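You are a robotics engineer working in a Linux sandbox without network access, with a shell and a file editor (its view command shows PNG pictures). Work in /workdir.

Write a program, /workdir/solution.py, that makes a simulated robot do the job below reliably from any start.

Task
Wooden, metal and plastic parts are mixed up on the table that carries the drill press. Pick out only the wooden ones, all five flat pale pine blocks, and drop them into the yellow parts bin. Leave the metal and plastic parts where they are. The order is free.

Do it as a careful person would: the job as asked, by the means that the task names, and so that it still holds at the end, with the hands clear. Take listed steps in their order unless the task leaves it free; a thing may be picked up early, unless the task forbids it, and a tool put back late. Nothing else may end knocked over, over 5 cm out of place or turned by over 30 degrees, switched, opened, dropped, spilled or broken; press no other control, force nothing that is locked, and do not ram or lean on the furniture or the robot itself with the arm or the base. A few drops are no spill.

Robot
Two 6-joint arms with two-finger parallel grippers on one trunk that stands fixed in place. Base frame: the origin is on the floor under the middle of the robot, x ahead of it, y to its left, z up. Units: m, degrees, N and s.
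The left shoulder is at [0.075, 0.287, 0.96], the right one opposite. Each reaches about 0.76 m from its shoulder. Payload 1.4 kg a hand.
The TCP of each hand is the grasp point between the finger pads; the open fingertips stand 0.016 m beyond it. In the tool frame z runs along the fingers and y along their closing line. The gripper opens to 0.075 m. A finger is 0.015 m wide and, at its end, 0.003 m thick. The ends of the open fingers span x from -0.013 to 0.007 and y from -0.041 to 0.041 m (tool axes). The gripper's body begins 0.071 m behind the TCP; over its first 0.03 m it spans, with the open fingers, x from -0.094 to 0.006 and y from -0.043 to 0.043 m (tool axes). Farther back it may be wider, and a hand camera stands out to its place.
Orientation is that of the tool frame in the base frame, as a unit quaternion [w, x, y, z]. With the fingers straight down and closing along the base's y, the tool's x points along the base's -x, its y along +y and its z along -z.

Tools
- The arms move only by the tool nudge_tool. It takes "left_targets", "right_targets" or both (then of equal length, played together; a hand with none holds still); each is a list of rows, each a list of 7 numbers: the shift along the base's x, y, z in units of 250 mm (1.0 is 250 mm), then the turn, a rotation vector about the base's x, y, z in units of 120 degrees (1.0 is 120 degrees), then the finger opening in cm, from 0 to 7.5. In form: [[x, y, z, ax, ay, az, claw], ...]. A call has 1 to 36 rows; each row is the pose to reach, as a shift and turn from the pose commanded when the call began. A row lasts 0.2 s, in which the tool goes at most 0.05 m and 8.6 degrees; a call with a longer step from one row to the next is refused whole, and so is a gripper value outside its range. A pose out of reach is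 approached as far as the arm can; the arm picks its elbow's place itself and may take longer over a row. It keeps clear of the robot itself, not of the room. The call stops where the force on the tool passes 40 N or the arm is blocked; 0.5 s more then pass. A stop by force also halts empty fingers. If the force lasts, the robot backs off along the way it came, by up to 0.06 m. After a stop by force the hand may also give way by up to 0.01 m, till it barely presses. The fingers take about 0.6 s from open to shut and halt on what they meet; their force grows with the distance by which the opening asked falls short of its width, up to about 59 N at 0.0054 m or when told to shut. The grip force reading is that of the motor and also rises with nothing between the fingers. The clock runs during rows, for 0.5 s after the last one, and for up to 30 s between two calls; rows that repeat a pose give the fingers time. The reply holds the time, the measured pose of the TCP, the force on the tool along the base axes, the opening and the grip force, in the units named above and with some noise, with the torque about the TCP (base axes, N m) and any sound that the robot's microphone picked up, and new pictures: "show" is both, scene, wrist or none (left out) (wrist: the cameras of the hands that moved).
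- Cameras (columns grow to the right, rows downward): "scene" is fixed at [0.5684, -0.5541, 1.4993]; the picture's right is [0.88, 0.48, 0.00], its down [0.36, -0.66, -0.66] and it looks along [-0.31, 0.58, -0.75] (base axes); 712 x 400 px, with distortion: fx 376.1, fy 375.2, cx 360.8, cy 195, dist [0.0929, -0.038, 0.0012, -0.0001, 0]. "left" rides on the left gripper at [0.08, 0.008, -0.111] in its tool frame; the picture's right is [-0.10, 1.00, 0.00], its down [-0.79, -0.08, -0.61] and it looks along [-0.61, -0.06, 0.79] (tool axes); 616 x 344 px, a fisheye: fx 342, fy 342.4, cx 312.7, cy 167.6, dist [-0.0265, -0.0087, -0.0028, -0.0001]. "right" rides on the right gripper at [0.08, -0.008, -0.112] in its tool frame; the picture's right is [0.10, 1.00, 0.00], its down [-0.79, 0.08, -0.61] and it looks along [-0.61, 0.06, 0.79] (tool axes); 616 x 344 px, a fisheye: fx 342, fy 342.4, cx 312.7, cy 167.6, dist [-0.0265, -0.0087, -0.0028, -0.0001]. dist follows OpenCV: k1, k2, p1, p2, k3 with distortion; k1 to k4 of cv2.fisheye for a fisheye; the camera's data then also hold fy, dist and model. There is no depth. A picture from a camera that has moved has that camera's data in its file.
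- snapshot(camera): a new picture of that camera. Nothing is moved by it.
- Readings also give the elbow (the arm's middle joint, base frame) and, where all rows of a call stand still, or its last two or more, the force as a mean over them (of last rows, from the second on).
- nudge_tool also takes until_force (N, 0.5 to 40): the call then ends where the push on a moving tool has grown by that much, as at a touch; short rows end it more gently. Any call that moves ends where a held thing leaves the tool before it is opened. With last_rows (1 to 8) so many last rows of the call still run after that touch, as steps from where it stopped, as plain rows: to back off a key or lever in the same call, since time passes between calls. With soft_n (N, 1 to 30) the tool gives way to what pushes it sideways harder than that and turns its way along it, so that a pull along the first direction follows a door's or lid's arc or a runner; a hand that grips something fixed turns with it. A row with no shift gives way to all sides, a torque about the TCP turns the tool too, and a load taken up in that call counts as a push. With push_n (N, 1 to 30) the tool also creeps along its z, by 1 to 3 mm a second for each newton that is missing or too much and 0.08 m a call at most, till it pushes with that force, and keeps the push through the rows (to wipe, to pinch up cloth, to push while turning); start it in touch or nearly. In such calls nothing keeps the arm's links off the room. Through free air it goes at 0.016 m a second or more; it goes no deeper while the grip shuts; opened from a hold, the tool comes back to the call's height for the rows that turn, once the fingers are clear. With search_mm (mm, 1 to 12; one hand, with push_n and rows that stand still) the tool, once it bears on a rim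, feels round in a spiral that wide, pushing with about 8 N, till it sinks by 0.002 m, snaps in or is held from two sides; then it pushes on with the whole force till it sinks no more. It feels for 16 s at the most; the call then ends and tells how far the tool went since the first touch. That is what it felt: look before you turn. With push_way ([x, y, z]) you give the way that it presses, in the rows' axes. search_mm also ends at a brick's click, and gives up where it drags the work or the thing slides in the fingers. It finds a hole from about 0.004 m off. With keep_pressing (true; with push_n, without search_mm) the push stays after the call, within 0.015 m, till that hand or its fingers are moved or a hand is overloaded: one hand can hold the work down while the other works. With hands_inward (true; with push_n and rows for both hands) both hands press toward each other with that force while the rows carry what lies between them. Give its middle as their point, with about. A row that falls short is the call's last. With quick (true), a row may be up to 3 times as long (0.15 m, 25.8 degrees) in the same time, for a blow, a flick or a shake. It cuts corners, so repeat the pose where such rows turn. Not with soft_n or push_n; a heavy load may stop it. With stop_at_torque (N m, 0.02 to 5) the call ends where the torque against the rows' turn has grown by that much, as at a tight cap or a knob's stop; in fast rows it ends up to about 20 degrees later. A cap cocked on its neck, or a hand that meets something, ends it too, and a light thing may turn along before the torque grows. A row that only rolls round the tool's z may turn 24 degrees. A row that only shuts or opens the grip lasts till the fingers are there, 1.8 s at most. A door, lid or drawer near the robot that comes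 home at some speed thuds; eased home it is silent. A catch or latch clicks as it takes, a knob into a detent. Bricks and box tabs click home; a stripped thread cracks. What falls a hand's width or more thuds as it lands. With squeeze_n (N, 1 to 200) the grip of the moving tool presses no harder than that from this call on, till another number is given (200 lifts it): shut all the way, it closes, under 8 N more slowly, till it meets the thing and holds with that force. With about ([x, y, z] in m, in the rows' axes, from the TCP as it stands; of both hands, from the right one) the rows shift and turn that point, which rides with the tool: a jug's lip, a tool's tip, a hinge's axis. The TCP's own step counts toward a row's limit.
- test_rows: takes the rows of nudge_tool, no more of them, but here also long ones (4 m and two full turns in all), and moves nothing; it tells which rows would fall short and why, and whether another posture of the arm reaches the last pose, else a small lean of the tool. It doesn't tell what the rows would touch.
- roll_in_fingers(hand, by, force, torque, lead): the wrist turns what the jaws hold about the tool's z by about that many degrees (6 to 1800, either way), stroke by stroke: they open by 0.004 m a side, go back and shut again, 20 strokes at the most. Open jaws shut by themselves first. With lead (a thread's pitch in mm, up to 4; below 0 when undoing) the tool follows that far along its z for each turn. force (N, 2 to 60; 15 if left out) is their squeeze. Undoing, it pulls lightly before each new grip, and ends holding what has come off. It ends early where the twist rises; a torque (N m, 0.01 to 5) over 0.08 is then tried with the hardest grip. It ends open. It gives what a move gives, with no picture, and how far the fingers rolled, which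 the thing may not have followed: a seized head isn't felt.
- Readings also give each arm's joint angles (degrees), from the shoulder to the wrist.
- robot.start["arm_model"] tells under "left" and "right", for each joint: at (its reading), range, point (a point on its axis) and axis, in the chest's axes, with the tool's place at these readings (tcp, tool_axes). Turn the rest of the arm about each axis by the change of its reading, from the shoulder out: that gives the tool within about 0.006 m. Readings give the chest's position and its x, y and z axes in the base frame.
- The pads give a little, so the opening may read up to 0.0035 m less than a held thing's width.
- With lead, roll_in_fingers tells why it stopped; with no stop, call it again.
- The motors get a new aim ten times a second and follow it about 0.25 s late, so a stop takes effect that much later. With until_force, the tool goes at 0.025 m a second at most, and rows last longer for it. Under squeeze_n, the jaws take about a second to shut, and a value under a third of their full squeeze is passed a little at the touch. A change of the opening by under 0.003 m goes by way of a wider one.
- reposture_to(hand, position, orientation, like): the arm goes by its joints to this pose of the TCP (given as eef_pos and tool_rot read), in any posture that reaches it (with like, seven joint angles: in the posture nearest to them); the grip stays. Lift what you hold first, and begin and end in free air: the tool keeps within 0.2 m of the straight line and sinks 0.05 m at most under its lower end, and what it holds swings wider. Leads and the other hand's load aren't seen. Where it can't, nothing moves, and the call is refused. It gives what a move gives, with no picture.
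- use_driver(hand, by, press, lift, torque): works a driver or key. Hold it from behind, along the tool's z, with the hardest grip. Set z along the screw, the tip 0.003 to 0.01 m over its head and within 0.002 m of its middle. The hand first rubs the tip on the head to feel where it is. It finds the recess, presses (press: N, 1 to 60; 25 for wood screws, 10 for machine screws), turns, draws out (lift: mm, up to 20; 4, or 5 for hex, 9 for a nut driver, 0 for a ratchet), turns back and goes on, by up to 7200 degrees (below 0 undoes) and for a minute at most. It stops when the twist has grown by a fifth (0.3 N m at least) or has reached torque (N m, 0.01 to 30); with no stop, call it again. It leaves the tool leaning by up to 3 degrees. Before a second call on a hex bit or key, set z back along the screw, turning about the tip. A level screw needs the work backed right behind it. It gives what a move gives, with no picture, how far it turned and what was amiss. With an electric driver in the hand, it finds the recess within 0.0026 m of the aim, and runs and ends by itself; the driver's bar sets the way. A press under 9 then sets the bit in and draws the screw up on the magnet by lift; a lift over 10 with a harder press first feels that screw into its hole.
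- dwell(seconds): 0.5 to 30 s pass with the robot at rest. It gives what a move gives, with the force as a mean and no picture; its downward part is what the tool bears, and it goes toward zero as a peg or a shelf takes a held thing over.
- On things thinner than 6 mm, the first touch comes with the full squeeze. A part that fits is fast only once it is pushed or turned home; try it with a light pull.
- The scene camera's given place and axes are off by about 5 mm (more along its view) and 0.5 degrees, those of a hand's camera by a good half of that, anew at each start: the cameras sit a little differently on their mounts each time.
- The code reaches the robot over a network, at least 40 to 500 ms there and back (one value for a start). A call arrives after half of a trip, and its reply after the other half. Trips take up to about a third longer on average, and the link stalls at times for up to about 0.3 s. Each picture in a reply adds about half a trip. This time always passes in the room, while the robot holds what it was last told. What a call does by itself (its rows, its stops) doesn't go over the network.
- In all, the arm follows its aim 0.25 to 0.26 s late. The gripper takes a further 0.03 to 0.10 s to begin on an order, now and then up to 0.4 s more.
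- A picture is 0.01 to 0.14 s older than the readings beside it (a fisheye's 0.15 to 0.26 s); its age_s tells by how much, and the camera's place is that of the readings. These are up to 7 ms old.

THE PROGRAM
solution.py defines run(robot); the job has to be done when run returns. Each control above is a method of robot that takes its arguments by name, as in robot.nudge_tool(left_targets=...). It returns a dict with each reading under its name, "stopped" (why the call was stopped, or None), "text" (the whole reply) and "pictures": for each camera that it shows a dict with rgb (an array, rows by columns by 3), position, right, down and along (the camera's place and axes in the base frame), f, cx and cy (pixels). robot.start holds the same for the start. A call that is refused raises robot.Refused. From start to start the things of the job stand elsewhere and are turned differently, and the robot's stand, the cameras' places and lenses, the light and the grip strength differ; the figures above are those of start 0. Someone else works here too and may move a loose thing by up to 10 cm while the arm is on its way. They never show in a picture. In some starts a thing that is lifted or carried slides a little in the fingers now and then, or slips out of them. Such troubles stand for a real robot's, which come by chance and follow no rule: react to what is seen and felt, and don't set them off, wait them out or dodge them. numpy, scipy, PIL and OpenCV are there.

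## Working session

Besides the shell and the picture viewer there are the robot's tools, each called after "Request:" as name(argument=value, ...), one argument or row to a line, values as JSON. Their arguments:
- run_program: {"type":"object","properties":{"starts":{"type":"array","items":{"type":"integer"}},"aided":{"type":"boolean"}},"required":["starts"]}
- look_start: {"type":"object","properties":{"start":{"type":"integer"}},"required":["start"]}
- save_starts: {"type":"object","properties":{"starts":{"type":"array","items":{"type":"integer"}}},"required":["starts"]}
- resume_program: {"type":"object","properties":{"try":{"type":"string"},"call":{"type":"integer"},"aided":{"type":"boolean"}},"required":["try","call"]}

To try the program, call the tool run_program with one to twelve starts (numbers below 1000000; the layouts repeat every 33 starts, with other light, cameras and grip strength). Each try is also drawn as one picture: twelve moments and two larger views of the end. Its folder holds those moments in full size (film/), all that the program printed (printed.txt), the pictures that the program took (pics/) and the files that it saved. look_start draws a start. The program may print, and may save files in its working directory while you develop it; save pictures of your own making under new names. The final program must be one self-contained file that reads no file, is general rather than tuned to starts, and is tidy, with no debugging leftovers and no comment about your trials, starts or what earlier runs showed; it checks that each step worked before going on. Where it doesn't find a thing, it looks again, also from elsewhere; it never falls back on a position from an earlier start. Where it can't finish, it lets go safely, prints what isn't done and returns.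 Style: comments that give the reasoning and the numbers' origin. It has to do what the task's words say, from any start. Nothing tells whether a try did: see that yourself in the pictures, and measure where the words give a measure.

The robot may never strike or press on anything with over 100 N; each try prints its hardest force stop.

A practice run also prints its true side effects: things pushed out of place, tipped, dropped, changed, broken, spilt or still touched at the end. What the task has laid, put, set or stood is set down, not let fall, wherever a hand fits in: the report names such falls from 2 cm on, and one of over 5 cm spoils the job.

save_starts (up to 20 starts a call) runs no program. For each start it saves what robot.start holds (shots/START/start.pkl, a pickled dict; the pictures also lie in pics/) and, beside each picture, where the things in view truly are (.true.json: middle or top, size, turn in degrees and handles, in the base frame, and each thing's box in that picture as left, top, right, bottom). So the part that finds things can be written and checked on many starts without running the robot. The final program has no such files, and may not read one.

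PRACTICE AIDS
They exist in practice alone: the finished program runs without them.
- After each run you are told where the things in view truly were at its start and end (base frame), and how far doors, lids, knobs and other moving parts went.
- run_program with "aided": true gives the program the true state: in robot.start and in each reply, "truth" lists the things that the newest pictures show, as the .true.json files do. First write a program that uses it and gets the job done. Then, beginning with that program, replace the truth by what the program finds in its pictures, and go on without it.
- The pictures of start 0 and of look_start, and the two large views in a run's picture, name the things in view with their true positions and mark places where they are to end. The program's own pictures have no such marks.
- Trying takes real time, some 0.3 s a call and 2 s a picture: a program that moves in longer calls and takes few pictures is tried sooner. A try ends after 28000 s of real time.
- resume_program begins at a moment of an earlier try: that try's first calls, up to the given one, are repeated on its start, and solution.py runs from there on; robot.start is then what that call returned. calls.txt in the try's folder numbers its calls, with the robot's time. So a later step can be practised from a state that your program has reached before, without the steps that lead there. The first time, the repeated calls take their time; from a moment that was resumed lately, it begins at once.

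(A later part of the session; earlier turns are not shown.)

```bash
cd /workdir; cat src/d_arm.py
```

```text
# ------------------------------------------------------------------- the arms

FINGERS_DOWN = turn(y=180)
FINGERTIP = 0.016  # beyond the TCP
LET_GO = 0.010     # how much wider than a block the fingers open to let it go


def tool_poses(numbers):
    """Poses from rows of x, y, z, yaw, roll and pitch.

    With all angles 0 the fingers point down. The pitch is about their closing
    line; below zero, the fingertips lead and the wrist stays nearer the robot.
    """
    numbers = np.asarray(numbers, float)
    rows = numbers.reshape(-1, 6)
    poses = np.tile(np.eye(4), (len(rows), 1, 1))
    poses[:, :3, :3] = Rotation.from_euler("ZXY", rows[:, 3:], degrees=True).as_matrix()
    poses[:, :3, 3] = rows[:, :3]
    return (poses @ FINGERS_DOWN).reshape(numbers.shape[:-1] + (4, 4))


def tool_numbers(pose):
    angles = Rotation.from_matrix((pose @ FINGERS_DOWN)[:3, :3]).as_euler("ZXY", degrees=True)
    return np.r_[pose[:3, 3], angles]


def hand_spheres(opening, held=None):
    """The hand, with a block held at that pose, as rows of x, y, z, radius (tool frame).

    A finger is a triangular plate, straight at the back and slanting forward,
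    that thickens from 3 mm at its tip to 23.5 mm at its root.
    """
    rows = []
    for z in np.linspace(FINGERTIP, -0.062, 9):
        front = np.interp(z, [-0.049, -0.040, -0.025, 0.005, 0.016],
                          [-0.095, -0.068, -0.046, -0.019, -0.007])
        outer = opening / 2 + np.interp(z, [-0.053, 0.016], [0.0235, 0.003])
        rows += [(x, side * outer, z, 0) for side in (-1, 1)
                 for x in np.linspace(front, 0.007, 2 + int((0.007 - front) / 0.018))]
    rows += [(x, y, -0.078, 0.012) for x in (-0.082, -0.056, -0.03, -0.005)
             for y in (-0.032, 0, 0.032)]                              # slides
    rows += [(-0.044, 0, z, 0.033) for z in (-0.11, -0.145, -0.18)]     # motors
    rows += [(0.02, 0, -0.116, 0.01), (0.05, 0, -0.116, 0.01), (0.086, 0, -0.119, 0.022)]  # camera
    if held is not None:
        rows += [(*point, 0) for point in apply(held, np.r_[BLOCK.corners, BLOCK.points[::4]])]
    return np.array(rows)


def distance_to_boxes(points, boxes):
    """Distance of each point from the nearest of the boxes (pose, size); negative inside."""
    flat = points.reshape(-1, 3).T.astype(np.float32)
    nearest = np.ones(flat.shape[1], np.float32)
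    for pose, size in boxes:
        inverse = np.linalg.inv(pose).astype(np.float32)
        beyond = np.abs(inverse[:3, :3] @ flat + inverse[:3, 3:]) - np.float32(size)[:, None] / 2
        outside = np.sqrt(np.square(np.maximum(beyond, 0)).sum(axis=0))
        nearest = np.minimum(nearest, outside + np.minimum(beyond.max(axis=0), 0))
    return nearest.reshape(points.shape[:-1])


class Linkage:
    """An arm's joints and wrist, worked out in closed form from the tool's pose.

    Joint 1 swings the arm's plane, joints 2 to 4 bend in it, and the axes of
    joints 5 and 6 meet in that plane at a point that is fixed in the tool.
    """

    def __init__(self, model, chest):
        used = [0, 1, 3, 4, 5, 6]  # the model lists a fixed third joint
        points = np.array(model["point"])[used] + chest
        axes = np.array(model["axis"])[used]
        tool = shift(*(np.array(model["tcp"]) + chest))
        tool[:3, :3] = np.array(model["tool_axes"]).T
        wrist = points[5] + axes[5] * ((points[4] - points[5]) @ axes[5])
        self.wrist = (wrist - tool[:3, 3]) @ tool[:3, :3]
        self.root = np.r_[points[0, :2], points[1, 2]]
        self.offset, self.upper, self.fore, self.drop = length(
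            np.diff([self.root, *points[1:4], wrist], axis=0))
        signs = np.sign(np.sum(axes * self.jacobian(tool)[3:].T, axis=1))
        travel = np.array(model["range"])[used] - np.array(model["at"])[used, None]
        self.limits = np.sort(self.solve(tool)[0][:, None] + signs[:, None] * travel, axis=1)

    def solve(self, poses):
        """Joint angles, by this class's own zeros, and the wrist's points and axes."""
        wrist = poses[..., :3, :3] @ self.wrist + poses[..., :3, 3]
        out = unit((wrist - self.root) * [1, 1, 0])
        across = np.cross([0, 0, 1], out)
        ahead = unit(np.cross(poses[..., :3, 2], across))
        up = np.cross(ahead, across)
        knuckle = wrist + self.drop * up
        shoulder = self.root + self.offset * out
        span = knuckle - shoulder
        cosine = (length(span) ** 2 - self.upper ** 2 - self.fore ** 2) / (2 * self.upper * self.fore)
        bend = np.arccos(np.clip(cosine, -1, 1))

        def angle(vector, sine_axis, cosine_axis):
            return np.arctan2(np.sum(vector * sine_axis, -1), np.sum(vector * cosine_axis, -1))

        lift = angle(span, out, [0, 0, 1]) - np.arctan2(self.fore * np.sin(bend),
                                                        self.upper + self.fore * np.cos(bend))
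        angles = [angle(out, [0, 1, 0], [1, 0, 0]), lift, bend,
                  np.pi + angle(up, out, [0, 0, 1]) - lift - bend,
                  angle(poses[..., :3, 2], across, -up),
                  angle(ahead, poses[..., :3, 1], -poses[..., :3, 0])]
        forearm = out * np.sin(lift + bend)[..., None] + np.cos(lift + bend)[..., None] * [0, 0, 1]
        return np.degrees(np.stack(angles, axis=-1)), dict(
            shoulder=shoulder, knuckle=knuckle, wrist=wrist, forearm=forearm, ahead=ahead,
            across=across, up=up, spare=self.upper + self.fore - length(span))

    def jacobian(self, pose):
        """The tool's shift and turn for one degree of each joint; a column a joint."""
        frame = self.solve(pose)[1]
        elbow = frame["knuckle"] - self.fore * frame["forearm"]
        points = [self.root, frame["shoulder"], elbow, frame["knuckle"], *[frame["wrist"]] * 2]
        axes = [[0, 0, 1], *[frame["across"]] * 3, frame["ahead"], pose[:3, 2]]
        return np.c_[np.radians(np.cross(axes, pose[:3, 3] - points)), axes].T

    def reach_left(self, poses, offsets):
        """How far the poses are from the arm's limits; a degree of a joint counts as 3 mm."""
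        angles, frame = self.solve(poses)
        low, high = self.limits.T + offsets
        return np.minimum(frame["spare"], 0.003 * np.minimum(angles - low, high - angles).min(axis=-1))

    def spheres(self, poses, hand):
        """Middles and radii of spheres that fill the hand, wrist and forearm at each pose."""
        frame = self.solve(poses)[1]
        # Joint 5's motor stands 0.1 m ahead of the wrist; over it sit its bracket and joint 4.
        wrist = np.array([[0.045, 0, 0, 0.040], [0.072, 0, 0, 0.043],
                          [0.045, 0.025, 0.035, 0.025], [0.045, -0.025, 0.035, 0.025],
                          [0, 0.015, self.drop, 0.042], [0, -0.015, self.drop, 0.042]])
        axes = np.stack([frame["ahead"], frame["across"], frame["up"]], axis=-2)
        back = np.arange(0.06, self.fore, 0.06)[:, None]
        centres = np.concatenate([
            apply(poses, hand[:, :3]), frame["wrist"][..., None, :] + wrist[:, :3] @ axes,
            frame["knuckle"][..., None, :] - back * frame["forearm"][..., None, :]], axis=-2)
        return centres, np.r_[hand[:, 3], wrist[:, 3], [0.04] * len(back)]


def lowest_point(poses, hand):
    return (apply(poses, hand[:, :3])[..., 2] - hand[:, 3]).min(axis=-1)


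def squared_up(held):
    """The pose, in the tool frame, that a block takes as the pads shut on it."""
    across = held[:3, np.abs(held[1, :3]).argmax()]
    return moved(held, np.r_[0, -held[1, 3], 0, np.degrees(np.cross(across, across.round()))])


def shortfall(value, wanted):
    """A cost that is 0 where the value is as wanted, and 1 where it is down to zero."""
    return np.maximum(0, 1 - value / wanted) ** 2


class Setback(Exception):
    """A step did not work; the job goes on from what is seen next."""


class ReadingError:
    """How a hand's true pose differs from the one that is read.

    Most of it comes from a fixed offset in each joint, found by least squares
    over all looks. What the last look leaves over is trusted near that look only.
    """
    AT_FIRST = spreads(0.006, 0.006, 3, 3)     # "some millimetres and 2 to 6 degrees"
    LEFT_OVER = spreads(0.004, 0.004, 0.8, 0.8)  # from sag and play, which no offset explains

    def __init__(self, linkage, pose):
        self.linkage, self.sums = linkage, np.eye(6, 7) / 3 ** 2
        self.learn(pose, pose, self.AT_FIRST)

    def learn(self, read, true, spread):
        error, jacobian = difference(true, read), self.linkage.jacobian(read)
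        self.sums += jacobian.T / spread ** 2 @ np.c_[jacobian, error]
        self.covariance = np.linalg.inv(self.sums[:, :6])
        self.offsets = self.covariance @ self.sums[:, 6]
        self.last, self.remainder = read, error - jacobian @ self.offsets

    def nearness(self, read):
        return np.exp(-length(difference(read, self.last) / np.repeat([0.15, 60], 3)) ** 2)

    def at(self, read):
        return self.linkage.jacobian(read) @ self.offsets + self.nearness(read) * self.remainder

    def spread(self, read):
        jacobian = self.linkage.jacobian(read)
        return np.sqrt(np.diag(jacobian @ self.covariance @ jacobian.T)
                       + (1 - 0.8 * self.nearness(read)) * self.LEFT_OVER ** 2)


class Arm:
    """One arm with its camera. Poses are true ones, as far as the pictures tell."""

    def __init__(self, robot, side):
        self.robot, self.side, self.reply = robot, side, robot.start
        self.linkage = Linkage(robot.start["arm_model"][side],
                               np.array(robot.start["chest position"]))
        self.error = ReadingError(self.linkage, self.read_pose)
        self.command, self.opening = self.read_pose, FULL_OPENING
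        self.held = None  # the held block's pose in the tool frame
        picture = robot.start["pictures"][side]
        self.tint = table_tint(picture["rgb"])
        self.given_mount = np.linalg.inv(self.read_pose) @ camera_pose(picture)
        self.mount, self.mount_support = self.given_mount, 0

    @property
    def read_pose(self):
        pose = shift(*self.reply[self.side + "_eef_pos"])
        pose[:3, :3] = Rotation.from_quat(np.roll(self.reply[self.side + "_tool_rot"], -1)).as_matrix()
        return pose

    @property
    def pose(self):
        return moved(self.read_pose, self.error.at(self.read_pose))

    @property
    def width(self):
        return self.reply[self.side + "_width"]

    @property
    def hand(self):
        return hand_spheres(max(self.width, self.opening), self.held)

    def as_read(self, pose):
        return moved(pose, -self.error.at(moved(pose, -self.error.at(pose))))

    def reach_left(self, poses):
        return self.linkage.reach_left(poses, self.error.offsets)

    def room_left(self, poses, boxes, hand):
        """The least gap between the boxes and the arm at each pose."""
        centres, radii = self.linkage.spheres(poses, hand)
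        return (distance_to_boxes(centres, boxes) - radii).min(axis=-1)

    def box(self, pose):
        """A box round the hand, wrist and forearm at this pose, for the other arm to keep out of."""
        centres, radii = self.linkage.spheres(pose, self.hand)
        return box_between(np.eye(4), (centres.T - radii).min(axis=1), (centres.T + radii).max(axis=1))

    def view(self, picture=None):
        """A view through the hand's camera, taken now unless the picture is given."""
        if picture is None:
            picture = self.robot.snapshot(camera=self.side)["pictures"][self.side]
        if self.width > FULL_OPENING - 0.0006:
            self.calibrate(picture)
        view = View(picture, self.tint, np.eye(4), self.error.spread(self.read_pose),
                    self.mount, self.width)
        if self.held is not None:
            # Between the pads a block can slide two ways, and turn about their closing line.
            block = Thing(BLOCK, self.held, np.array([0.008, 0.001, 0.004, 1, 8, 1]))
            fit([view], [block], 0.012)
            self.held = block.pose
            view.hidden |= grown(view.silhouette(block.corners()), 12)
        view.pose = view.prior = self.pose
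        return view

    def calibrate(self, picture):
        """Find how the camera sits on the hand (about 3 mm off) from the fingers' outline."""
        view = View(picture, self.tint, self.given_mount, spreads(0.003, 0.003, 0.3, 0.3))
        fingers = Thing(FingerOutline(), np.eye(4), spreads())
        fit([view], [fingers], 0.007, move_views=True)
        if (score := support([view], fingers)) > self.mount_support:
            self.mount, self.mount_support = view.pose, score

    def learn(self, view, things):
        """Take the hand's true pose from a fitted view; the more it shows, the more it counts."""
        shown = np.clip(sum(support([view], thing, things) for thing in things), 0.01, 1)
        self.error.learn(self.read_pose, view.pose, self.error.LEFT_OVER / np.sqrt(shown))

    def send(self, commands):
        """Play commanded poses, one a row. Raises Setback where the arm is held up."""
        for done in range(0, len(commands), 36):
            part = commands[done:done + 36]
            rows = [[*(difference(pose, self.command) / np.repeat([0.25, 120], 3)).tolist(),
                     100 * float(self.opening)] for pose in part]
            try:
                self.reply = self.robot.nudge_tool(**{self.side + "_targets": rows})
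            except self.robot.Refused as refusal:
                raise Setback(str(refusal)) from refusal
            self.command = part[-1]
            if self.reply["stopped"]:
                self.command = self.read_pose
                raise Setback(self.reply["stopped"])

    def move(self, *poses, step=0.03, keep_lag=False):
        """Go through the poses in straight lines, by step a row.

        Friction leaves the tool some millimetres behind its command. With
        keep_lag that lead stays, which makes a short move onward exact.
        """
        lead = difference(self.command, self.read_pose) * keep_lag
        corners = [self.command] + [moved(self.as_read(pose), lead) for pose in poses]
        commands = []
        for start, end in itertools.pairwise(map(tool_numbers, corners)):
            change = end - start
            rows = int(max(length(change[:3]) / step, np.abs(change[3:]).sum() / 7)) + 1
            # The repeated last row keeps the lagging arm from cutting the corner.
            commands += [*tool_poses(np.linspace(start, end, rows + 1)[1:]), tool_poses(end)]
        self.send(commands)

    def settle(self, pose):
        """Work off what friction leaves of the way to the pose."""
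        for _ in range(4):
            if near(pose, self.pose, 0.004, 2):
                return
            error = difference(pose, self.pose)
            if length(difference(self.command, self.read_pose)[:3] + error[:3]) > 0.04:
                raise Setback("the hand is held up short of its aim")
            self.send([moved(self.command, np.clip(0.9 * error, -4, 4))])

    def lower(self, pose, step):
        """Go down to the pose in steps, steering at each. Gives the height that is left.

        Friction holds the tool up to 15 mm over its command. If it stays higher it
        has met something, on which the soft joints then press with some 10 N.
        """
        start = self.pose
        count = int(abs(start[2, 3] - pose[2, 3]) / step) + 1
        for share in np.linspace(0, 1, count + 1)[1:]:
            self.move(moved(start, share * difference(pose, start)), keep_lag=True)
            if self.read_pose[2, 3] - self.command[2, 3] > 0.02:
                break
        return self.pose[2, 3] - pose[2, 3]

    def press(self):
        """Go on down till the tool no longer follows; the soft joints then press with some 5 N."""
        for _ in range(5):
            height = self.pose[2, 3]
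            self.send([raised(self.command, -0.007)])
            if height - self.pose[2, 3] < 0.0015:
                return
        raise Setback("the fingertips meet nothing")

    def drag(self, way):
        """Go this level way slowly, steering five times, and keep pressing down as before."""
        start = self.pose
        for share in (0.25, 0.5, 0.75, 1, 1):
            aim = shift(*share * way, self.pose[2, 3] - start[2, 3]) @ start
            self.move(aim, step=0.006, keep_lag=True)

    def set_fingers(self, opening):
        self.opening = min(opening, FULL_OPENING)
        self.send([self.command] * 2)

    def let_go(self, away):
        """Open by a little, which needs no room, and fully only at the pose away."""
        if not self.holds_block():
            raise Setback("a block has slipped out")
        self.held = None
        self.set_fingers(self.width + LET_GO)
        self.move(away, step=0.02)
        self.set_fingers(FULL_OPENING)

    def holds_block(self):
        """Whether the shut fingers stand a block's width or thickness apart."""
        return self.opening == 0 and np.abs(self.width - BLOCK_SIZE[1:]).min() < 0.006
```

```bash
cd /workdir; cat src/e_plan.py
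```

```text
# ------------------------------------------------------------------- planning

PAD = np.array([-0.003, 0, 0.009])  # the middle of what the pads cover of a flat block's side
TIP_CLEARANCE = 0.002  # over the table, in a grip
HOVER = 0.036          # over a grip: the fingertips then clear the block by 19 mm
SLIDE_LOSS = 0.014     # how much less a slid block moves than the yielding arm reads
STACK_PLACES = (-0.053, 0.046)  # along the bin, from its middle: two blocks end to end
DECK = box_between(np.eye(4), (-0.2, -0.45, 0), (0.19, 0.45, 0.87))  # the robot's own
BARRED = 1000          # the least cost of a path that cannot be taken
# For the left hand, mirrored for the right: x, y, height over the table, yaw and pitch.
# None reaches farther out than the hands do at the start, so they are safe before the press
# is seen, and all leave each joint 14 degrees or more for its offset.
REST = (0.27, 0.41, 0.28, 0, -12)
LOOKOUTS = [(0.33, 0.20, 0.28, -25, -28), (0.26, 0.12, 0.26, 0, 0), (0.28, 0.30, 0.27, -50, -5),
            (0.26, 0.00, 0.27, -20, -10), (0.27, 0.27, 0.26, 0, 0)]


def station(arm, numbers, table):
    x, y, height, yaw, pitch = numbers
    side = np.sign(arm.linkage.root[1])
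    return tool_poses([x, side * y, table + height, side * yaw, 0, pitch])


def over(poses, by=HOVER):
    """The tool poses drawn up in the plane between the fingers, so that these pass what is there."""
    closing, poses = poses[..., :3, 1], poses.copy()
    poses[..., :3, 3] += by * unit([0, 0, 1] - closing[..., 2:] * closing)
    return poses


def combinations(*values):
    """One array for each argument; together they hold every combination of the values."""
    return np.array(list(itertools.product(*values))).T


def poses_with(point, places, yaw, roll, pitch):
    """Tool poses at these angles that bring a point of the tool frame to the places."""
    poses = tool_poses(np.column_stack(np.broadcast_arrays(0, 0, 0, yaw, roll, pitch)))
    poses[:, :3, 3] = places - poses[:, :3, :3] @ point
    return poses


def cheapest(options, costs):
    """The least cost and its option. The cost is infinite if none will do."""
    if len(costs) == 0:
        return np.inf, None
    return np.min(costs), options[np.argmin(costs)]


class Planner:
    """Chooses poses and paths for one arm by trying many against the workplace.

    A pose that costs under 1 is an easy one; from 2 on it is tight.
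    """

    def __init__(self, arm, other_arm, place):
        self.arm, self.other_arm, self.place = arm, other_arm, place
        self.failures = []  # tool poses at which a step has failed

    def costs(self, stages, hand, without=None):
        """For each option, what its tightest stage lacks in reach and room.

        Poses are kept 20 mm clear of things and 40 mm inside the arm's reach if that
        can be had. With under 3 and 8 mm, about the arm's error, they are ruled out.
        A first stage like one that has failed costs more, so another way is tried.
        """
        stages = np.array(stages)
        reach = self.arm.reach_left(stages).min(axis=0)
        resting_arm = self.other_arm.box(station(self.other_arm, REST, self.place.table))
        boxes = self.place.boxes(without) + [DECK, resting_arm]
        room = np.zeros(len(reach))
        room[reach > 0.008] = self.arm.room_left(stages[:, reach > 0.008], boxes, hand).min(axis=0)
        costs = 2 * shortfall(reach, 0.04) + 2 * shortfall(room, 0.02)
        for failed in self.failures:
            costs += (apart(stages[0], failed) < 0.03) & (stages[0, :, :3, 0] @ failed[:3, 0] > 0.97)
        return np.where(room > 0.003, costs, np.inf)

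    def grip(self, pose, without, thorough=True):
        """Cost and pose of the best grip across the width or thickness of a block at pose.

        The hand may lean sideways by 7 degrees to get away from something; the
        higher fingertip then still covers 9 mm of a flat block's side.
        """
        hand = hand_spheres(FULL_OPENING)
        choices = ((24, 12, 0, -12, -24, -36), (-0.022, 0, 0.022), (-7, 0, 7)) if thorough else (
            (0, -12, -24, -36), (0,), (0,))
        side, pitch, offset, lean = combinations((-1, 1), *choices)
        x, y, z = np.outer(min(pose[:3, 1], pose[:3, 2], key=lambda axis: abs(axis[2])), side)
        poses = poses_with(PAD, pose[:3, 3] + np.outer(offset, pose[:3, 0]),
                           np.degrees(np.arctan2(-x, y)), np.degrees(np.arcsin(z)) + lean, pitch)
        poses = raised(poses, np.maximum(0, self.place.table + TIP_CLEARANCE - lowest_point(poses, hand)))
        costs = self.costs([poses, over(poses)], hand, without)
        costs[Thing(BLOCK, pose, None).depth(apply(poses, PAD[None])[:, 0]) < 0.002] = np.inf
        return cheapest(poses, costs + ((pitch + 12) / 45) ** 2 + (offset / 0.04) ** 2 + abs(lean) / 20)

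    def lookout(self, pose):
        """A pose over and behind this one, from where the camera sees its surroundings."""
        up, back, inward = combinations((0.10, 0.075, 0.05), (0.02, 0), (0, 0.03, 0.06, 0.09))
        poses = pose @ [shift(x, 0, -z) for x, z in zip(back, up)]
        poses[:, 2, 3] = pose[2, 3] + up
        poses[:, :2, 3] += np.outer(inward, unit(self.arm.linkage.root[:2] - pose[:2, 3]))
        costs = self.costs(np.linspace(poses, over(pose), 4, endpoint=False), self.arm.hand)
        cost, best = cheapest(poses, costs + 5 * (inward - up - back))
        return best if cost < np.inf else over(pose)

    def overlook(self, pose):
        """A pose from where the camera looks steeply down on the table at and around this place."""
        spot = np.r_[pose[:2, 3], self.place.table]
        x, y, z, yaw, pitch = combinations(np.arange(-0.18, 0.07, 0.04), (-0.08, -0.04, 0, 0.04, 0.08),
                                           (0.14, 0.18), (-40, 0, 40), (-10, 5, 20))
        poses = poses_with(np.zeros(3), spot + np.c_[x, y, z], yaw, 0, pitch)
        cameras = poses @ self.arm.mount
        sight = unit(spot - cameras[:, :3, 3])
        # The fingers hide the picture's lower half, so the spot belongs 10 degrees over its middle.
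        aim = cameras[:, :3, :3] @ turn(x=10)[:3, 2]
        costs = self.costs([poses], self.arm.hand) + 30 * length(sight - aim) ** 2 + 4 * length(sight[:, :2]) ** 2
        cost, best = cheapest(poses, costs + (yaw / 100) ** 2)
        return best if cost < np.inf else self.arm.pose

    def over_rim(self, poses):
        """The poses lifted till the hand and its block clear the bin's rim by 25 mm."""
        clear = self.place.table + BIN_SIZE[2] + 0.025
        poses = raised(poses, np.maximum(0, clear - lowest_point(poses, self.arm.hand)))
        poses[..., :2, 3] += 0.3 * (self.place.bin.pose[:2, 3] - poses[..., :2, 3])
        return poses

    def release(self, heights):
        """Cost, pose and stack for letting the held block go in the bin.

        The lower stack is preferred, and else the one away from the low lip.
        """
        held, bin_pose = self.arm.held, self.place.bin.pose
        stack, inward, yaw, pitch, gap = combinations(
            (0, 1), (0, 0.008, 0.02, 0.035), (-12, 0, 12, 168, 180, 192),
            np.arange(-42, 26, 6), (0.005, 0.014, 0.026, 0.04))
        stack = stack.astype(int)
        along, height = np.take(STACK_PLACES, stack), np.take(heights, stack)
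        places = bin_pose[:3, 3] + np.outer(along - np.sign(along) * inward, bin_pose[:3, 0])
        poses = poses_with(held[:3, 3], places, heading(bin_pose) + yaw, 0, pitch)
        hand = hand_spheres(self.arm.width + LET_GO, held)
        floor = self.place.table + BIN_FLOOR
        poses = raised(poses, floor + np.minimum(height + gap, 0.07) - lowest_point(poses, hand))
        fall = (poses @ held)[:, 2, 3] - floor - height - BLOCK_SIZE[2] / 2
        costs = self.costs(np.linspace(poses, self.over_rim(poses), 3), hand, self.place.bin)
        costs += (fall / 0.04) ** 2 + inward / 0.008 + 3 * height / BLOCK_SIZE[2] + 1.5 * stack
        return *cheapest(poses, costs), stack[np.argmin(costs)]

    def hand_over(self, taker):
        """Cost and pose for laying the held block where the taker's arm can grip it best."""
        place, start = self.place, self.arm.pose @ self.arm.held
        spots = np.array([shift(x, y, place.table + BLOCK_SIZE[2] / 2 + 0.001)
                          for x, y in table_grid(0.02).reshape(-1, 2)])
        spots = spots[place.inside_table(spots) > 0.035]
        spots = (spots[:, None] @ [turn(z=yaw) for yaw in range(0, 360, 20)]).reshape(-1, 4, 4)
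        gaps = distance_to_boxes(apply(spots, BLOCK_CORE), place.boxes()).min(axis=1)
        spots = spots[gaps > 0.012]
        poses = spots @ np.linalg.inv(self.arm.held)
        costs = self.costs([poses, over(poses)], hand_spheres(FULL_OPENING, self.arm.held))
        costs += length(spots[:, :2, 0] - start[:2, 0]) ** 2 / 6
        costs += 2 * apart(spots, start) + shortfall(place.inside_table(spots), 0.07)
        best = np.inf, None
        for i in np.argsort(costs):
            if costs[i] < best[0]:
                cost = costs[i] + 2 * min(3, taker.grip(spots[i], None, thorough=False)[0])
                best = min(best, (cost, poses[i]), key=first)
        return best

    def slide(self, block, grip_cost):
        """Cost, pose on the block's top and way for sliding it to where it can be gripped.

        Only the pads at the very fingertips hold the wood better than the table
        does, so the hand leans by 15 degrees at most.
        """
        place, hand = self.place, hand_spheres(0)
        # Spots on the face that is uppermost, at least 17 mm from its edges or else midway.
        spans = [{-half, 0, half} for half in np.maximum(0, BLOCK_SIZE / 2 - 0.017)]
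        up = np.abs(block.pose[2, :3]).argmax()
        spans[up] = [np.sign(block.pose[2, up]) * BLOCK_SIZE[up] / 2]
        *spots, yaw, pitch = combinations(*spans, np.arange(-160, 161, 20), (-15, 0, 15))
        poses = poses_with([0, 0, FINGERTIP], apply(block.pose, np.transpose(spots)), yaw, 0, pitch)
        touches = self.costs([poses, over(poses)], hand, block)
        touches += (pitch / 40) ** 2 + (yaw / 300) ** 2 + 7 * np.abs(np.delete(spots, up, 0)).sum(0)
        poses, touches = poses[np.argsort(touches)[:40]], np.sort(touches)[:40]
        best = np.inf, None, None
        for distance, angle in itertools.product((0.02, 0.035, 0.05, 0.07), range(0, 360, 30)):
            way = distance * turn(z=heading(block.pose) + angle)[:2, 0]
            track = np.linspace(block.pose, shift(*way + SLIDE_LOSS / 2 * unit(way)) @ block.pose, 6)
            gaps = distance_to_boxes(apply(track, BLOCK_CORE), place.boxes(block)).min(axis=1)
            if gaps.min() > min(gaps[0] - 0.001, 0.007) and place.inside_table(track[-1]) > 0.025:
                cost, pose = cheapest(poses, touches + self.costs([shift(*way) @ poses], hand, block))
                cost += 10 * distance + shortfall(gaps[-1], 0.02)
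                if cost < best[0]:
                    cost += grip_cost(shift(*way) @ block.pose, block)
                    best = min(best, (cost, pose, way), key=first)
        return best

    def fall_risk(self, poses):
        """How much harm it would do if the held block slipped out at these tool poses.

        It is safest low over the bare table, away from things and from the table's edge.
        """
        blocks, place = poses @ self.arm.held, self.place
        height = blocks[..., 2, 3] - place.table
        gap = distance_to_boxes(raised(blocks, -height)[..., :3, 3], place.boxes(place.bin))
        return 30 * height * (1 + 2 * shortfall(gap, 0.05) + 4 * shortfall(place.inside_table(blocks), 0.04))

    def route_costs(self, routes):
        """The cost of each route, a list of tool numbers: its length, more so where it is tight."""
        arm = self.arm
        poses = tool_poses(np.linspace(routes[:, :-1], routes[:, 1:], 12, axis=2))
        boxes = self.place.boxes() + [DECK, self.other_arm.box(self.other_arm.pose),
                                      box_between(np.eye(4), (0, -1, 0), (1, 1, self.place.table))]
        rate, costs = 1 if arm.held is None else 1 + self.fall_risk(poses), 0
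        # To fall a little short of a pose does no harm; to touch something does.
        for margin, bound in (arm.room_left(poses, boxes, arm.hand), 0), (arm.reach_left(poses), -0.01):
            rate = rate + 30 * shortfall(margin, 0.025)
            # A hand that stands in a tight spot must be allowed to leave it.
            least, needed = margin.min(axis=(1, 2)), min(margin[0, 0, 0] - 0.002, bound)
            costs = costs + shortfall(least, 0.02) + (least < needed) * BARRED * (1 + needed - least)
        legs = length(np.diff(routes, axis=1) * np.repeat([1, 0.002], 3))
        return costs + np.sum(legs * rate.mean(axis=2), axis=1)

    def path(self, goal):
        """Poses that lead to the goal.

        The best of the plain routes (up and in toward the robot, across, down)
        is bettered by ever smaller random changes to its three corners.
        """
        height, lean, *inward = combinations(self.place.table + np.array([0, 0.08, 0.13, 0.18]),
                                             (0, -20), (0, 0.04, 0.1), (0, 0.04, 0.1))
        routes = np.tile(np.repeat([tool_numbers(self.arm.pose), tool_numbers(goal)], (3, 2), axis=0),
                         (len(height), 1, 1))
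        bends = routes[:, 1::2]
        bends[..., 2] = np.maximum(bends[..., 2], height[:, None])
        bends[..., 5] += lean[:, None]
        bends[..., :2] += np.transpose(inward)[..., None] * unit(self.arm.linkage.root[:2] - bends[..., :2])
        routes[:, 2] = bends.mean(axis=1)
        cost, route = cheapest(routes, self.route_costs(routes))
        chance = np.random.default_rng(0)
        for scale in np.geomspace(1, 0.3, 10 if cost > 1 else 0):
            changes = chance.normal(size=(40, 3, 6)) * (chance.random((40, 3, 6)) < 0.25)
            routes = route + scale * np.pad(changes, [(1, 0), (1, 1), (0, 0)]) * [0.03, 0.03, 0.03, 30, 0, 15]
            cost, route = cheapest(routes, self.route_costs(routes))
        if cost > BARRED:
            raise Setback("there is no free path")
        return tool_poses(route[1:][np.r_[length(np.diff(route, axis=0))[:3] > 1e-6, True]])
```

```bash
cd /workdir; cat src/f_job.py; cat dev/t_mc.py; cat dev/t_plan.py
```

```text
# -------------------------------------------------------------------- the job

MOST_STEPS = 70  # a block takes two to five steps; the rest is for setbacks


class Job:
    """Takes one step after another, each chosen from what has been seen last."""

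    def __init__(self, robot):
        self.robot, self.place = robot, Workplace()
        self.arms = left, right = Arm(robot, "left"), Arm(robot, "right")
        self.plan = {left: Planner(left, right, self.place), right: Planner(right, left, self.place)}
        self.filler = None       # the arm nearer the bin
        self.scene = camera_pose(robot.start["pictures"]["scene"])
        self.scene_tint = table_tint(robot.start["pictures"]["scene"]["rgb"])
        self.in_bin = 0          # how many blocks are in the bin
        self.layers = [0, 0]     # how many high they lie at its two places
        self.attempt = None      # the arm, tool pose and block of the step under way
        self.doubt = None        # an arm, and the place where it has lost track of a block
        self.disturbed = False   # whether a block may have come to rest other than flat
        self.surveyed = False    # whether the table was searched since a block was last handled

    @property
    def unaccounted(self):
        in_hand = sum(arm.held is not None for arm in self.arms)
        return BLOCK_COUNT - self.in_bin - in_hand - len(self.place.blocks)

    # Getting about

    def travel(self, arm, goal):
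        """Go to the goal, with the other arm out of the way."""
        self.rest(self.plan[arm].other_arm)
        arm.move(*self.plan[arm].path(goal))

    def rest(self, arm):
        goal = station(arm, REST, self.place.table)
        if not near(goal, arm.pose, 0.04, 20):
            arm.move(*self.plan[arm].path(goal))

    def back_off(self, arm):
        """Bring a hand that a setback has left among things up into free air."""
        if arm.held is None and arm.opening == 0:
            arm.set_fingers(arm.width + LET_GO)
        if self.place.bin.depth(arm.pose[:3, 3] - [0, 0, FINGERTIP]) > 0:
            arm.move(self.plan[arm].over_rim(arm.pose))
        elif lowest_point(arm.pose, arm.hand) < self.place.table + 0.025:
            arm.move(raised(arm.pose, HOVER))
        if arm.held is None and arm.opening < FULL_OPENING:
            arm.set_fingers(FULL_OPENING)

    # Looking

    def get_bearings(self):
        """Find the table and the bin with all three cameras, from other places too if need be."""
        reply = self.robot.start
        level = min(arm.pose[2, 3] for arm in self.arms)
        for numbers in None, LOOKOUTS[0], LOOKOUTS[-1], REST:
            if numbers is not None:
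                for arm in self.arms:
                    arm.move(station(arm, numbers, level - numbers[2]))
                reply = self.robot.snapshot(camera="scene")
            views = [arm.view(reply["pictures"].get(arm.side)) for arm in self.arms]
            views.append(View(reply["pictures"]["scene"], self.scene_tint, self.scene, SCENE_CAMERA))
            self.place.find_table(views)
            if self.place.bin is not None:
                self.place.update(views)
                self.place.bin_is_sure, self.scene = True, views[-1].pose
                for arm, view in zip(self.arms, views):
                    arm.learn(view, self.place.things)
                self.filler = min(self.arms, key=lambda arm: length(self.place.bin.local(arm.linkage.root)))
                return

    def look(self, arm):
        """Bring the workplace up to date with the arm's camera. Gives the view.

        A hand takes its bearings from the bin but seldom sees all of it, so the
        scene camera first makes sure of that.
        """
        picture = self.robot.snapshot(camera="scene")["pictures"]["scene"]
        view = arm.view()
        self.place.watch_bin(View(picture, self.scene_tint, self.scene, spreads()))
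        searching = self.unaccounted > 0 or not self.place.blocks
        self.place.update([view], tumbled=self.disturbed and searching)
        arm.learn(view, self.place.things)
        return view

    def look_at(self, arm, block):
        """The block as the arm's camera shows it now."""
        self.look(arm)
        if not self.place.bin_is_sure:
            raise Setback("the bin is no longer where it was")
        for seen in self.place.seen:
            if length(block.local(seen.pose[:3, 3])) < BLOCK_SIZE[1] / 2:
                return seen
        raise Setback("a block is no longer where it was")

    def survey(self):
        """Look from one place after another till all is accounted for and there is a way to go on.

        When the table seems cleared, the first four looks, which cover it, are
        taken anyway, and after any setback all of them.
        """
        self.surveyed = True
        for done, (numbers, arm) in enumerate(itertools.product(LOOKOUTS, self.arms[::-1]), 1):
            self.travel(arm, station(arm, numbers, self.place.table))
            self.look(arm)
            if self.place.press is None or self.unaccounted > 0:
                continue
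            if self.place.blocks:
                if self.best_handling()[0] < np.inf:
                    return
            elif done >= 4 and not self.disturbed:
                return

    def find_bin(self, arm):
        """Look for the bin from one place after another."""
        for numbers in [None] + LOOKOUTS:
            if numbers is not None:
                self.travel(arm, station(arm, numbers, self.place.table))
            self.look(arm)
            if self.place.bin_is_sure:
                break
        return self.place.bin_is_sure

    def find_again(self):
        """Look for a block where it was last known to be, then in the bin, then all over."""
        (arm, pose), self.doubt = self.doubt, None
        self.travel(arm, self.plan[arm].overlook(pose))
        self.look(arm)
        if self.unaccounted > 0:
            self.travel(self.filler, self.plan[self.filler].overlook(self.place.bin.pose))
            if self.place.has_fallen_into_bin(self.look(self.filler), pose) and self.unaccounted > 0:
                self.in_bin += 1
                self.layers[int(self.place.binned[-1][0, 3] > 0)] += 1.5  # it may lie askew
        if self.unaccounted > 0:
            self.survey()

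    # Handling

    def pick(self, arm, block):
        """Look at the block from afar and from right above, grip it and lift it."""
        plan = self.plan[arm]
        grip = plan.grip(block.pose, block)[1]
        self.attempt = arm, grip, block
        self.travel(arm, plan.lookout(grip))
        for _ in range(5):
            before, block = block.pose, self.look_at(arm, block)
            grip = block.pose @ np.linalg.inv(before) @ grip
            margins = arm.room_left(grip, self.place.boxes(block), arm.hand), arm.reach_left(over(grip))
            if min(margins) < 0.001 or not near(before, block.pose, 0.008, 4):
                cost, grip = plan.grip(block.pose, block)
                if cost == np.inf:
                    raise Setback("there is no room to grip a block")
            if near(over(grip), arm.pose, 0.008, 4):
                break
            self.travel(arm, over(grip))
            arm.settle(over(grip))
        else:
            raise Setback("the hand does not come to rest over a block")
        self.attempt = arm, grip, block
        arm.lower(over(grip, 0.02), 0.01)
        if arm.lower(grip, 0.008) > 0.007:
            raise Setback("a finger stands on something")
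        arm.set_fingers(0)
        if not arm.holds_block():
            raise Setback("the fingers have missed a block")
        self.place.blocks.remove(block)
        arm.held, self.attempt = squared_up(np.linalg.inv(grip) @ block.pose), None
        arm.move(over(grip), step=0.015)
        self.look(arm)

    def slide(self, arm, block):
        """Set the shut fingertips on the block and draw it to where it can be gripped."""
        plan = self.plan[arm]
        pose = plan.slide(block, self.grip_cost)[1]
        self.attempt = arm, pose, block
        self.travel(arm, plan.lookout(pose))
        block = self.look_at(arm, block)
        cost, pose, way = plan.slide(block, self.grip_cost)
        if cost == np.inf:
            raise Setback("there is no room to slide a block")
        self.attempt = arm, pose, block
        arm.set_fingers(0)
        self.travel(arm, raised(pose, 0.025))
        arm.settle(raised(pose, 0.025))
        arm.lower(raised(pose, 0.004), 0.01)
        arm.press()
        arm.drag(way + SLIDE_LOSS * unit(way))
        arm.move(raised(arm.pose, HOVER))
        before, block.pose = block.pose, shift(*way) @ block.pose
        self.travel(arm, plan.lookout(shift(*way) @ pose))
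        arm.set_fingers(FULL_OPENING)
        # It may have turned or toppled, so it is found afresh.
        self.place.blocks.remove(block)
        self.disturbed |= not self.place.lies_flat(before)
        if apart(self.look_at(arm, block).pose, before) < length(way) / 3:
            raise Setback("a block has not followed the fingers")

    def hand_over(self, arm):
        """Lay the held block down within the other arm's reach."""
        cost, pose = self.plan[arm].hand_over(self.plan[self.filler])
        if cost == np.inf:
            raise Setback("there is no free place on the table")
        self.attempt = arm, pose, None
        self.travel(arm, over(pose))
        arm.settle(over(pose))
        if arm.lower(pose, 0.01) > 0.01:
            raise Setback("something lies where a block was to go")
        block = self.place.laid_flat(pose @ arm.held)
        arm.let_go(over(pose))
        self.place.blocks.append(block)
        self.attempt = arm, pose, block
        self.look_at(arm, block)

    def store(self, arm):
        """Look at the bin from right above, lower the held block into it and let go."""
        plan = self.plan[arm]
        for looks in range(5):
            cost, release, stack = plan.release(np.multiply(self.layers, BLOCK_SIZE[2]))
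            if cost == np.inf:
                raise Setback("there is no way into the bin")
            self.attempt, above = (arm, release, None), plan.over_rim(release)
            if looks and near(above, arm.pose, 0.025, 15):
                break
            self.travel(arm, above)
            self.place.bin_is_sure = bin_overlap([self.look(arm)], self.place.bin.pose) > 0.8
            if not self.place.bin_is_sure:
                raise Setback("the bin is not seen under the hand")
        else:
            raise Setback("the hand does not come to rest over the bin")
        arm.settle(above)
        arm.lower(release, 0.02)
        if lowest_point(arm.pose, arm.hand) > self.place.table + BIN_SIZE[2] - 0.005:
            raise Setback("a block does not go into the bin")
        pose = arm.pose @ arm.held
        self.doubt = arm, pose
        arm.let_go(above)
        if not self.place.lies_in_bin(self.look(arm), pose):
            # The camera of a hand that leans far looks past what is right under it.
            self.travel(arm, plan.overlook(pose))
            if not self.place.lies_in_bin(self.look(arm), pose):
                raise Setback("a block is not seen where it was let go")
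        self.in_bin += 1
        self.layers[stack] += 1
        self.doubt = None

    # Choosing

    def grip_cost(self, pose, block, arms=None):
        """What it costs to grip a block at this pose; 1 more if it has to be handed over."""
        return min(self.plan[arm].grip(pose, block)[0] + (arm is not self.filler) for arm in arms or self.arms)

    def best_handling(self):
        """Cost, step, arm and block. Those near the bin go first, which makes room for the rest."""
        best = np.inf, None, None, None
        for step, block, arm in itertools.product((self.pick, self.slide), self.place.free_blocks(), self.arms):
            cost = 8 * apart(block.pose, self.place.bin.pose)
            if step == self.pick:
                cost += self.grip_cost(block.pose, block, [arm])
            elif cost + 1 < best[0]:
                cost += 1 + self.plan[arm].slide(block, self.grip_cost)[0]
            else:
                continue
            best = min(best, (cost, step, arm, block), key=first)
        return best

    def take_step(self):
        """Do what is due next. Gives False when nothing is left that can be done."""
        self.attempt = None
        for arm in self.arms:
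            self.back_off(arm)
        holder = next((arm for arm in self.arms if arm.held is not None), None)
        if not self.place.bin_is_sure:
            return self.find_bin(holder or self.filler)
        if holder is self.filler:
            self.store(holder)
        elif holder is not None:
            self.hand_over(holder)
        elif self.doubt is not None:
            self.find_again()
        elif self.place.press is not None and (best := self.best_handling())[0] < np.inf:
            _, step, arm, block = best
            self.surveyed = False
            step(arm, block)
        elif not self.surveyed:
            self.survey()
        else:
            return False
        return True

    def take_stock(self):
        """After a setback: note what has failed, and forget what is no longer sure."""
        self.disturbed = True
        for arm in self.arms:
            if arm.held is not None and not arm.holds_block():
                self.doubt, self.attempt, arm.held = (arm, arm.pose @ arm.held), None, None
        if self.attempt is not None:
            arm, pose, block = self.attempt
            self.plan[arm].failures.append(pose)
            if block is not None:
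                self.place.blocks = [other for other in self.place.blocks if not collides(other.pose, [block])]
                self.doubt = (arm, block.pose) if self.unaccounted > 0 else None

    def withdraw(self):
        """Lay down what is still held and take the hands away."""
        self.attempt = None
        for arm in sorted(self.arms, key=lambda arm: arm.pose[2, 3]):
            self.back_off(arm)
            if arm.held is not None:
                self.hand_over(arm)
            self.rest(arm)

    def persist(self, step, most):
        """Take a step, and again after a setback or where it tells that there is more to do."""
        for _ in range(most):
            try:
                if not step():
                    return
            except Setback as reason:
                print(f"Setback: {reason}.")
                self.take_stock()

    def report(self):
        if self.filler is None:
            return "Not done: the bin was not found, so no block was moved."
        if self.place.press is None:
            return "Not done: the drill press was not found, so it was not safe to reach for the blocks."
        if self.in_bin >= BLOCK_COUNT and not self.place.blocks:
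            return "Done: all five blocks are in the bin."
        return (f"Not done: {self.in_bin} of the blocks are in the bin, {len(self.place.blocks)} still "
                f"on the table, and {max(0, self.unaccounted)} could not be found.")


def run(robot):
    job = Job(robot)
    job.persist(job.get_bearings, 2)
    if job.filler is not None:
        job.persist(job.take_step, MOST_STEPS)
        job.persist(job.withdraw, 5)
    print(job.report())
"""Dry runs with a block or the bin moved at random."""
import t_plan
from t_plan import *
base=t_plan.setup
NOTE=['']
def setup(n):
    i=n%20;rng=np.random.default_rng(n);rb,j,w=base(i);bit=BIT[i]
    while True:
        t=w.bin if n//20%4==3 else w.blocks[rng.integers(5)]
        d=rng.uniform(.03,.1);a=rng.uniform(0,2*np.pi)
        p=shift(d*np.cos(a),d*np.sin(a))@t.pose@turn(z=rng.uniform(-15,15))
        s=t.shape.size;pts=apply(p,np.array([[x,y,.005-s[2]/2] for x in np.linspace(-s[0]/2,s[0]/2,15) for y in np.linspace(-s[1]/2,s[1]/2,11)]))
        boxes=w.parts+[(o.pose,o.shape.size) for o in w.things if o is not t]
        if distance_to_boxes(pts,boxes).min()>.004 and pts[:,0].min()>bit[0]-.41 and pts[:,1].min()>bit[1]-.25: break
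    t.pose=p;NOTE[0]=f"{'bin' if t is w.bin else 'block'} {((p[:2,3]-bit[:2])*1e3).round()} {heading(p):.0f}"
    w.ground=np.vstack([w.ground,t.corners()[:,:2]]);NOTE[1:]=[w,bit]
    return rb,j,w
t_plan.setup=setup
def go(n):
    o=t_plan.one(n);w,bit=NOTE[1:]
    return None if 'Done:' in o and 'Setback' not in o else f"{n} {NOTE[0]} bit {bit[:2]} left {[(((b.pose[:2,3]-bit[:2])*1e3).round().tolist(),round(heading(b.pose))) for b in w.blocks]} {o[o.index('calls'):]}"
if __name__=='__main__':
    from multiprocessing import Pool
    cv2.setNumThreads(1)
    for o in Pool(2).imap(go,[int(a) for a in sys.argv[1:]] or range(160)):
        if o: print(o[:500],flush=True)
"""Kinematic dry run on the true layouts: no pictures, perfect tracking."""
from common import load,things,SHOTS,readpose,BIT
from sol import *
import sys,time,copy,sol
sol.bin_overlap=lambda *a:1
class Fake:
    class Refused(Exception): pass
    def __init__(s,start): s.start=start; s.r={k:v for k,v in start.items() if k!='pictures'}; s.r['stopped']=None; s.n=0; s.grip=False
    def nudge_tool(s,**k):
        s.n+=1
        for h in('left','right'):
            if h+'_targets' in k:
                R=np.array(k[h+'_targets']);P=readpose(s.r,h)
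                Q=[P]+[moved(P,r[:6]*np.repeat([.25,120],3)) for r in R]
                for a,b in zip(Q,Q[1:]):
                    d=difference(b,a); assert length(d[:3])<.05 and length(d[3:])<8.6,d
                s.r=dict(s.r);s.r[h+'_eef_pos']=Q[-1][:3,3];s.r[h+'_tool_rot']=np.roll(Rotation.from_matrix(Q[-1][:3,:3]).as_quat(),1)
                s.r[h+'_width']=max(R[-1,6]/100,.06*s.grip)
        return s.r
def setup(i):
    s,tr=load(i);th=things(tr);rb=Fake(s);j=Job(rb);w=j.place
    b=[t for t in th if t['name']=='parts bin'][0];bit=BIT[i%33]
    w.table=.7;w.bin=Thing(BIN,shift(*b['centre'])@turn(z=b['yaw']-90),spreads());w.press=Thing(PRESS_BASE,shift(bit[0],bit[1]+.114,.715)@turn(z=90),spreads())
    w.blocks=[Thing(BLOCK,shift(*t['centre'][:2],.7095)@turn(z=t['yaw']),ON_TABLE) for t in th if t['name']=='pine blank']
    w.parts=[(shift(*t['centre'])@turn(z=t['yaw']),np.array(t['size'])+[.004,.004,0]) for t in th if t['name'] not in('pine blank','parts bin')]
    w.ground=np.vstack([t.corners()[:,:2] for t in w.things])
    return rb,j,w
def one(i):
    rb,j,w=setup(i);out=[f'{i}:']
    Arm.press=lambda a:None;j.get_bearings=lambda:None; j.look=lambda arm:setattr(w,"seen",list(w.blocks));j.filler=j.arms[0];w.lies_in_bin=lambda *a:True
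    la=j.look_at
    def look_at(arm,b):
        if b not in w.blocks: w.blocks.append(b)
        return la(arm,b)
    j.look_at=look_at
    def wrap(n):
        old=getattr(j,n,Arm.let_go)
        def new(arm,*a):
            if n in('pick','slide'): rb.grip=n=='pick'
            if n=='pick':
                c,g=j.plan[arm].grip(a[0].pose,a[0])[:2];out.append(f"{arm.side[0].upper()}{c:.1f}/{tool_numbers(g)[5]:.0f}{'*'*int(abs(tool_numbers(g)[4])>1)}")
            if n=='slide':
                c,p,way=j.plan[arm].slide(a[0],j.grip_cost);out.append(f"SLIDE{arm.side[0]}{(a[0].pose[:2,3]*100).round().astype(int)}{(way*1e3).round().astype(int)}/{tool_numbers(p)[5]:.0f}")
            if n=='let_go':
                B=arm.pose@arm.held
                if w.bin.depth(np.r_[B[:2,3],.745])>0: out.append(f"(x{w.bin.local(B[:3,3])[0]*1e3:.0f} z{(B[2,3]-.7165)*1e3:.0f} p{tool_numbers(arm.pose)[5]:.0f})")
                else: out.append(f"->{(B[:2,3]*100).round().astype(int)}")
            return old(arm,*a)
        setattr(j,n,new)
    for n in('pick','slide','let_go'): wrap(n)
    for a in j.arms: a.let_go=lambda away,a=a:j.let_go(a,away)
    for p in j.plan.values():
        def path(goal,p=p,old=p.path):
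            try: return old(goal)
            except Setback:
                out.append(f"NOPATH {p.arm.side} {(tool_numbers(p.arm.pose)*[1e3,1e3,1e3,1,1,1]).round()} {(tool_numbers(goal)*[1e3,1e3,1e3,1,1,1]).round()}");raise
        p.path=path
    import io,contextlib;f=io.StringIO();t=time.time()
    with contextlib.redirect_stdout(f):
        try: j.persist(j.take_step,70);j.persist(j.withdraw,5);print(j.report())
        except Exception as e:
            import traceback;print(traceback.format_exc()[-400:])
    return ' '.join(o for i,o in enumerate(out) if not(o[:3]=='NOP' and out[i-1][:3]=='NOP'))[:420]+f' calls {rb.n} {time.time()-t:.0f}s '+' | '.join(dict.fromkeys(f.getvalue().split('\n')))
if __name__=='__main__':
    from multiprocessing import Pool
    cv2.setNumThreads(1)
    for o in Pool(2).imap(one,[int(a) for a in sys.argv[1:]] or range(20)): print(o[:900])
```

```bash
cd /workdir/dev; export OPENBLAS_NUM_THREADS=1; time python t_mc.py 41 50 59; cat ed.py; cat common.py | head -40
```

```text
41 block [-176.   31.] -76 bit (0.75, -0.04) left [([-176.0, 31.0], -76)] calls 148 7s Not done: 4 of the blocks are in the bin, 1 still on the table, and 0 could not be found. | 
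50 block [-171.   59.] 84 bit (0.7, -0.09) left [([-171.0, 59.0], 84)] calls 168 7s Not done: 4 of the blocks are in the bin, 1 still on the table, and 0 could not be found. | 
59 block [-213.  106.] -172 bit (0.7, -0.04) left [([-312.0, -210.0], -8), ([-242.0, -94.0], -91), ([-162.0, -130.0], -88)] calls 22 2s Setback: there is no free path. |   File "/workdir/dev/sol.py", line 1591, in find_again |     if self.place.has_fallen_into_bin(self.look(self.filler), pose) and self.unaccounted > 0: |        ~~~~~~~~~~~~~~~~~~~~~~~~~~~~~~^^^^^^^^^^^^^^^^^^^^^^^^^^^^^^ |   File "/workdir/dev/sol.py", line 821, in has_fallen_into_bin |     new = view.cues["wood"] > WOOD_COLOUR 
def edit(p,*pairs):
    p='/workdir/'+p; s=open(p).read()
    for a,b in zip(pairs[::2],pairs[1::2]):
        if isinstance(a,tuple):
            i=s.index(a[0]); j=len(s) if a[1] is None else s.index(a[1],i); s=s[:i]+b+s[j:]
        else:
            assert s.count(a)==1,(s.count(a),a); s=s.replace(a,b)
    open(p,'w').write(s)
import pickle, json, numpy as np, cv2
from scipy.spatial.transform import Rotation as Rot
def load(i):
    s=pickle.load(open(f'/workdir/shots/{i}/start.pkl','rb'))
    tr={c:[t for t in json.load(open(f'/workdir/shots/{i}/pics/000_{c}.true.json'))['things']] for c in ('scene','left','right')}
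    return s,tr
def things(tr):
    th={}
    for c in tr:
        for t in tr[c]:
            if 'size' in t: th[(t['name'],tuple(t['centre']))]=t
    return list(th.values())
def proj(p,X,R=None,pos=None):
    if R is None: R=np.array([p['right'],p['down'],p['along']]).T
    if pos is None: pos=np.array(p['position'])
    Y=(np.asarray(X,float)-pos)@R
    d=p['dist']
    if p['model']=='fisheye':
        r=np.hypot(Y[...,0],Y[...,1])+1e-12; t=np.arctan2(r,Y[...,2]); t2=t*t
        s=t*(1+t2*(d[0]+t2*(d[1]+t2*(d[2]+t2*d[3]))))/r
        x,y=Y[...,0]*s,Y[...,1]*s
    else:
        a,b=Y[...,0]/Y[...,2],Y[...,1]/Y[...,2]; r2=a*a+b*b; k=1+r2*(d[0]+r2*(d[1]+r2*d[4]))
        x=a*k+2*d[2]*a*b+d[3]*(r2+2*a*a); y=b*k+d[2]*(r2+2*b*b)+2*d[3]*a*b
    return np.stack([p['f']*x+p['cx'],p['fy']*y+p['cy']],-1)
def ray(p,uv):
    K=np.array([[p['f'],0,p['cx']],[0,p['fy'],p['cy']],[0,0,1]])
    uv=np.array(uv,float).reshape(-1,1,2)
    if p['model']=='fisheye': n=cv2.fisheye.undistortPoints(uv,K,np.array(p['dist']))
    else: n=cv2.undistortPoints(uv,K,np.array(p['dist']))
    n=np.c_[n.reshape(-1,2),np.ones(len(n))]
    R=np.array([p['right'],p['down'],p['along']]).T
    n=n@R.T
    return n/np.linalg.norm(n,axis=1,keepdims=True)
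def onplane(p,uv,z):
    r=ray(p,uv); o=np.array(p['position'])
    return o+r*((z-o[2])/r[:,2])[:,None]
def corners(t):
    c=np.array(t['centre']); s=np.array(t['size'])/2
    R=Rot.from_euler('z',t['yaw'],degrees=True).as_matrix()
real	0m9.289s
user	0m14.993s
sys	0m0.855s
```

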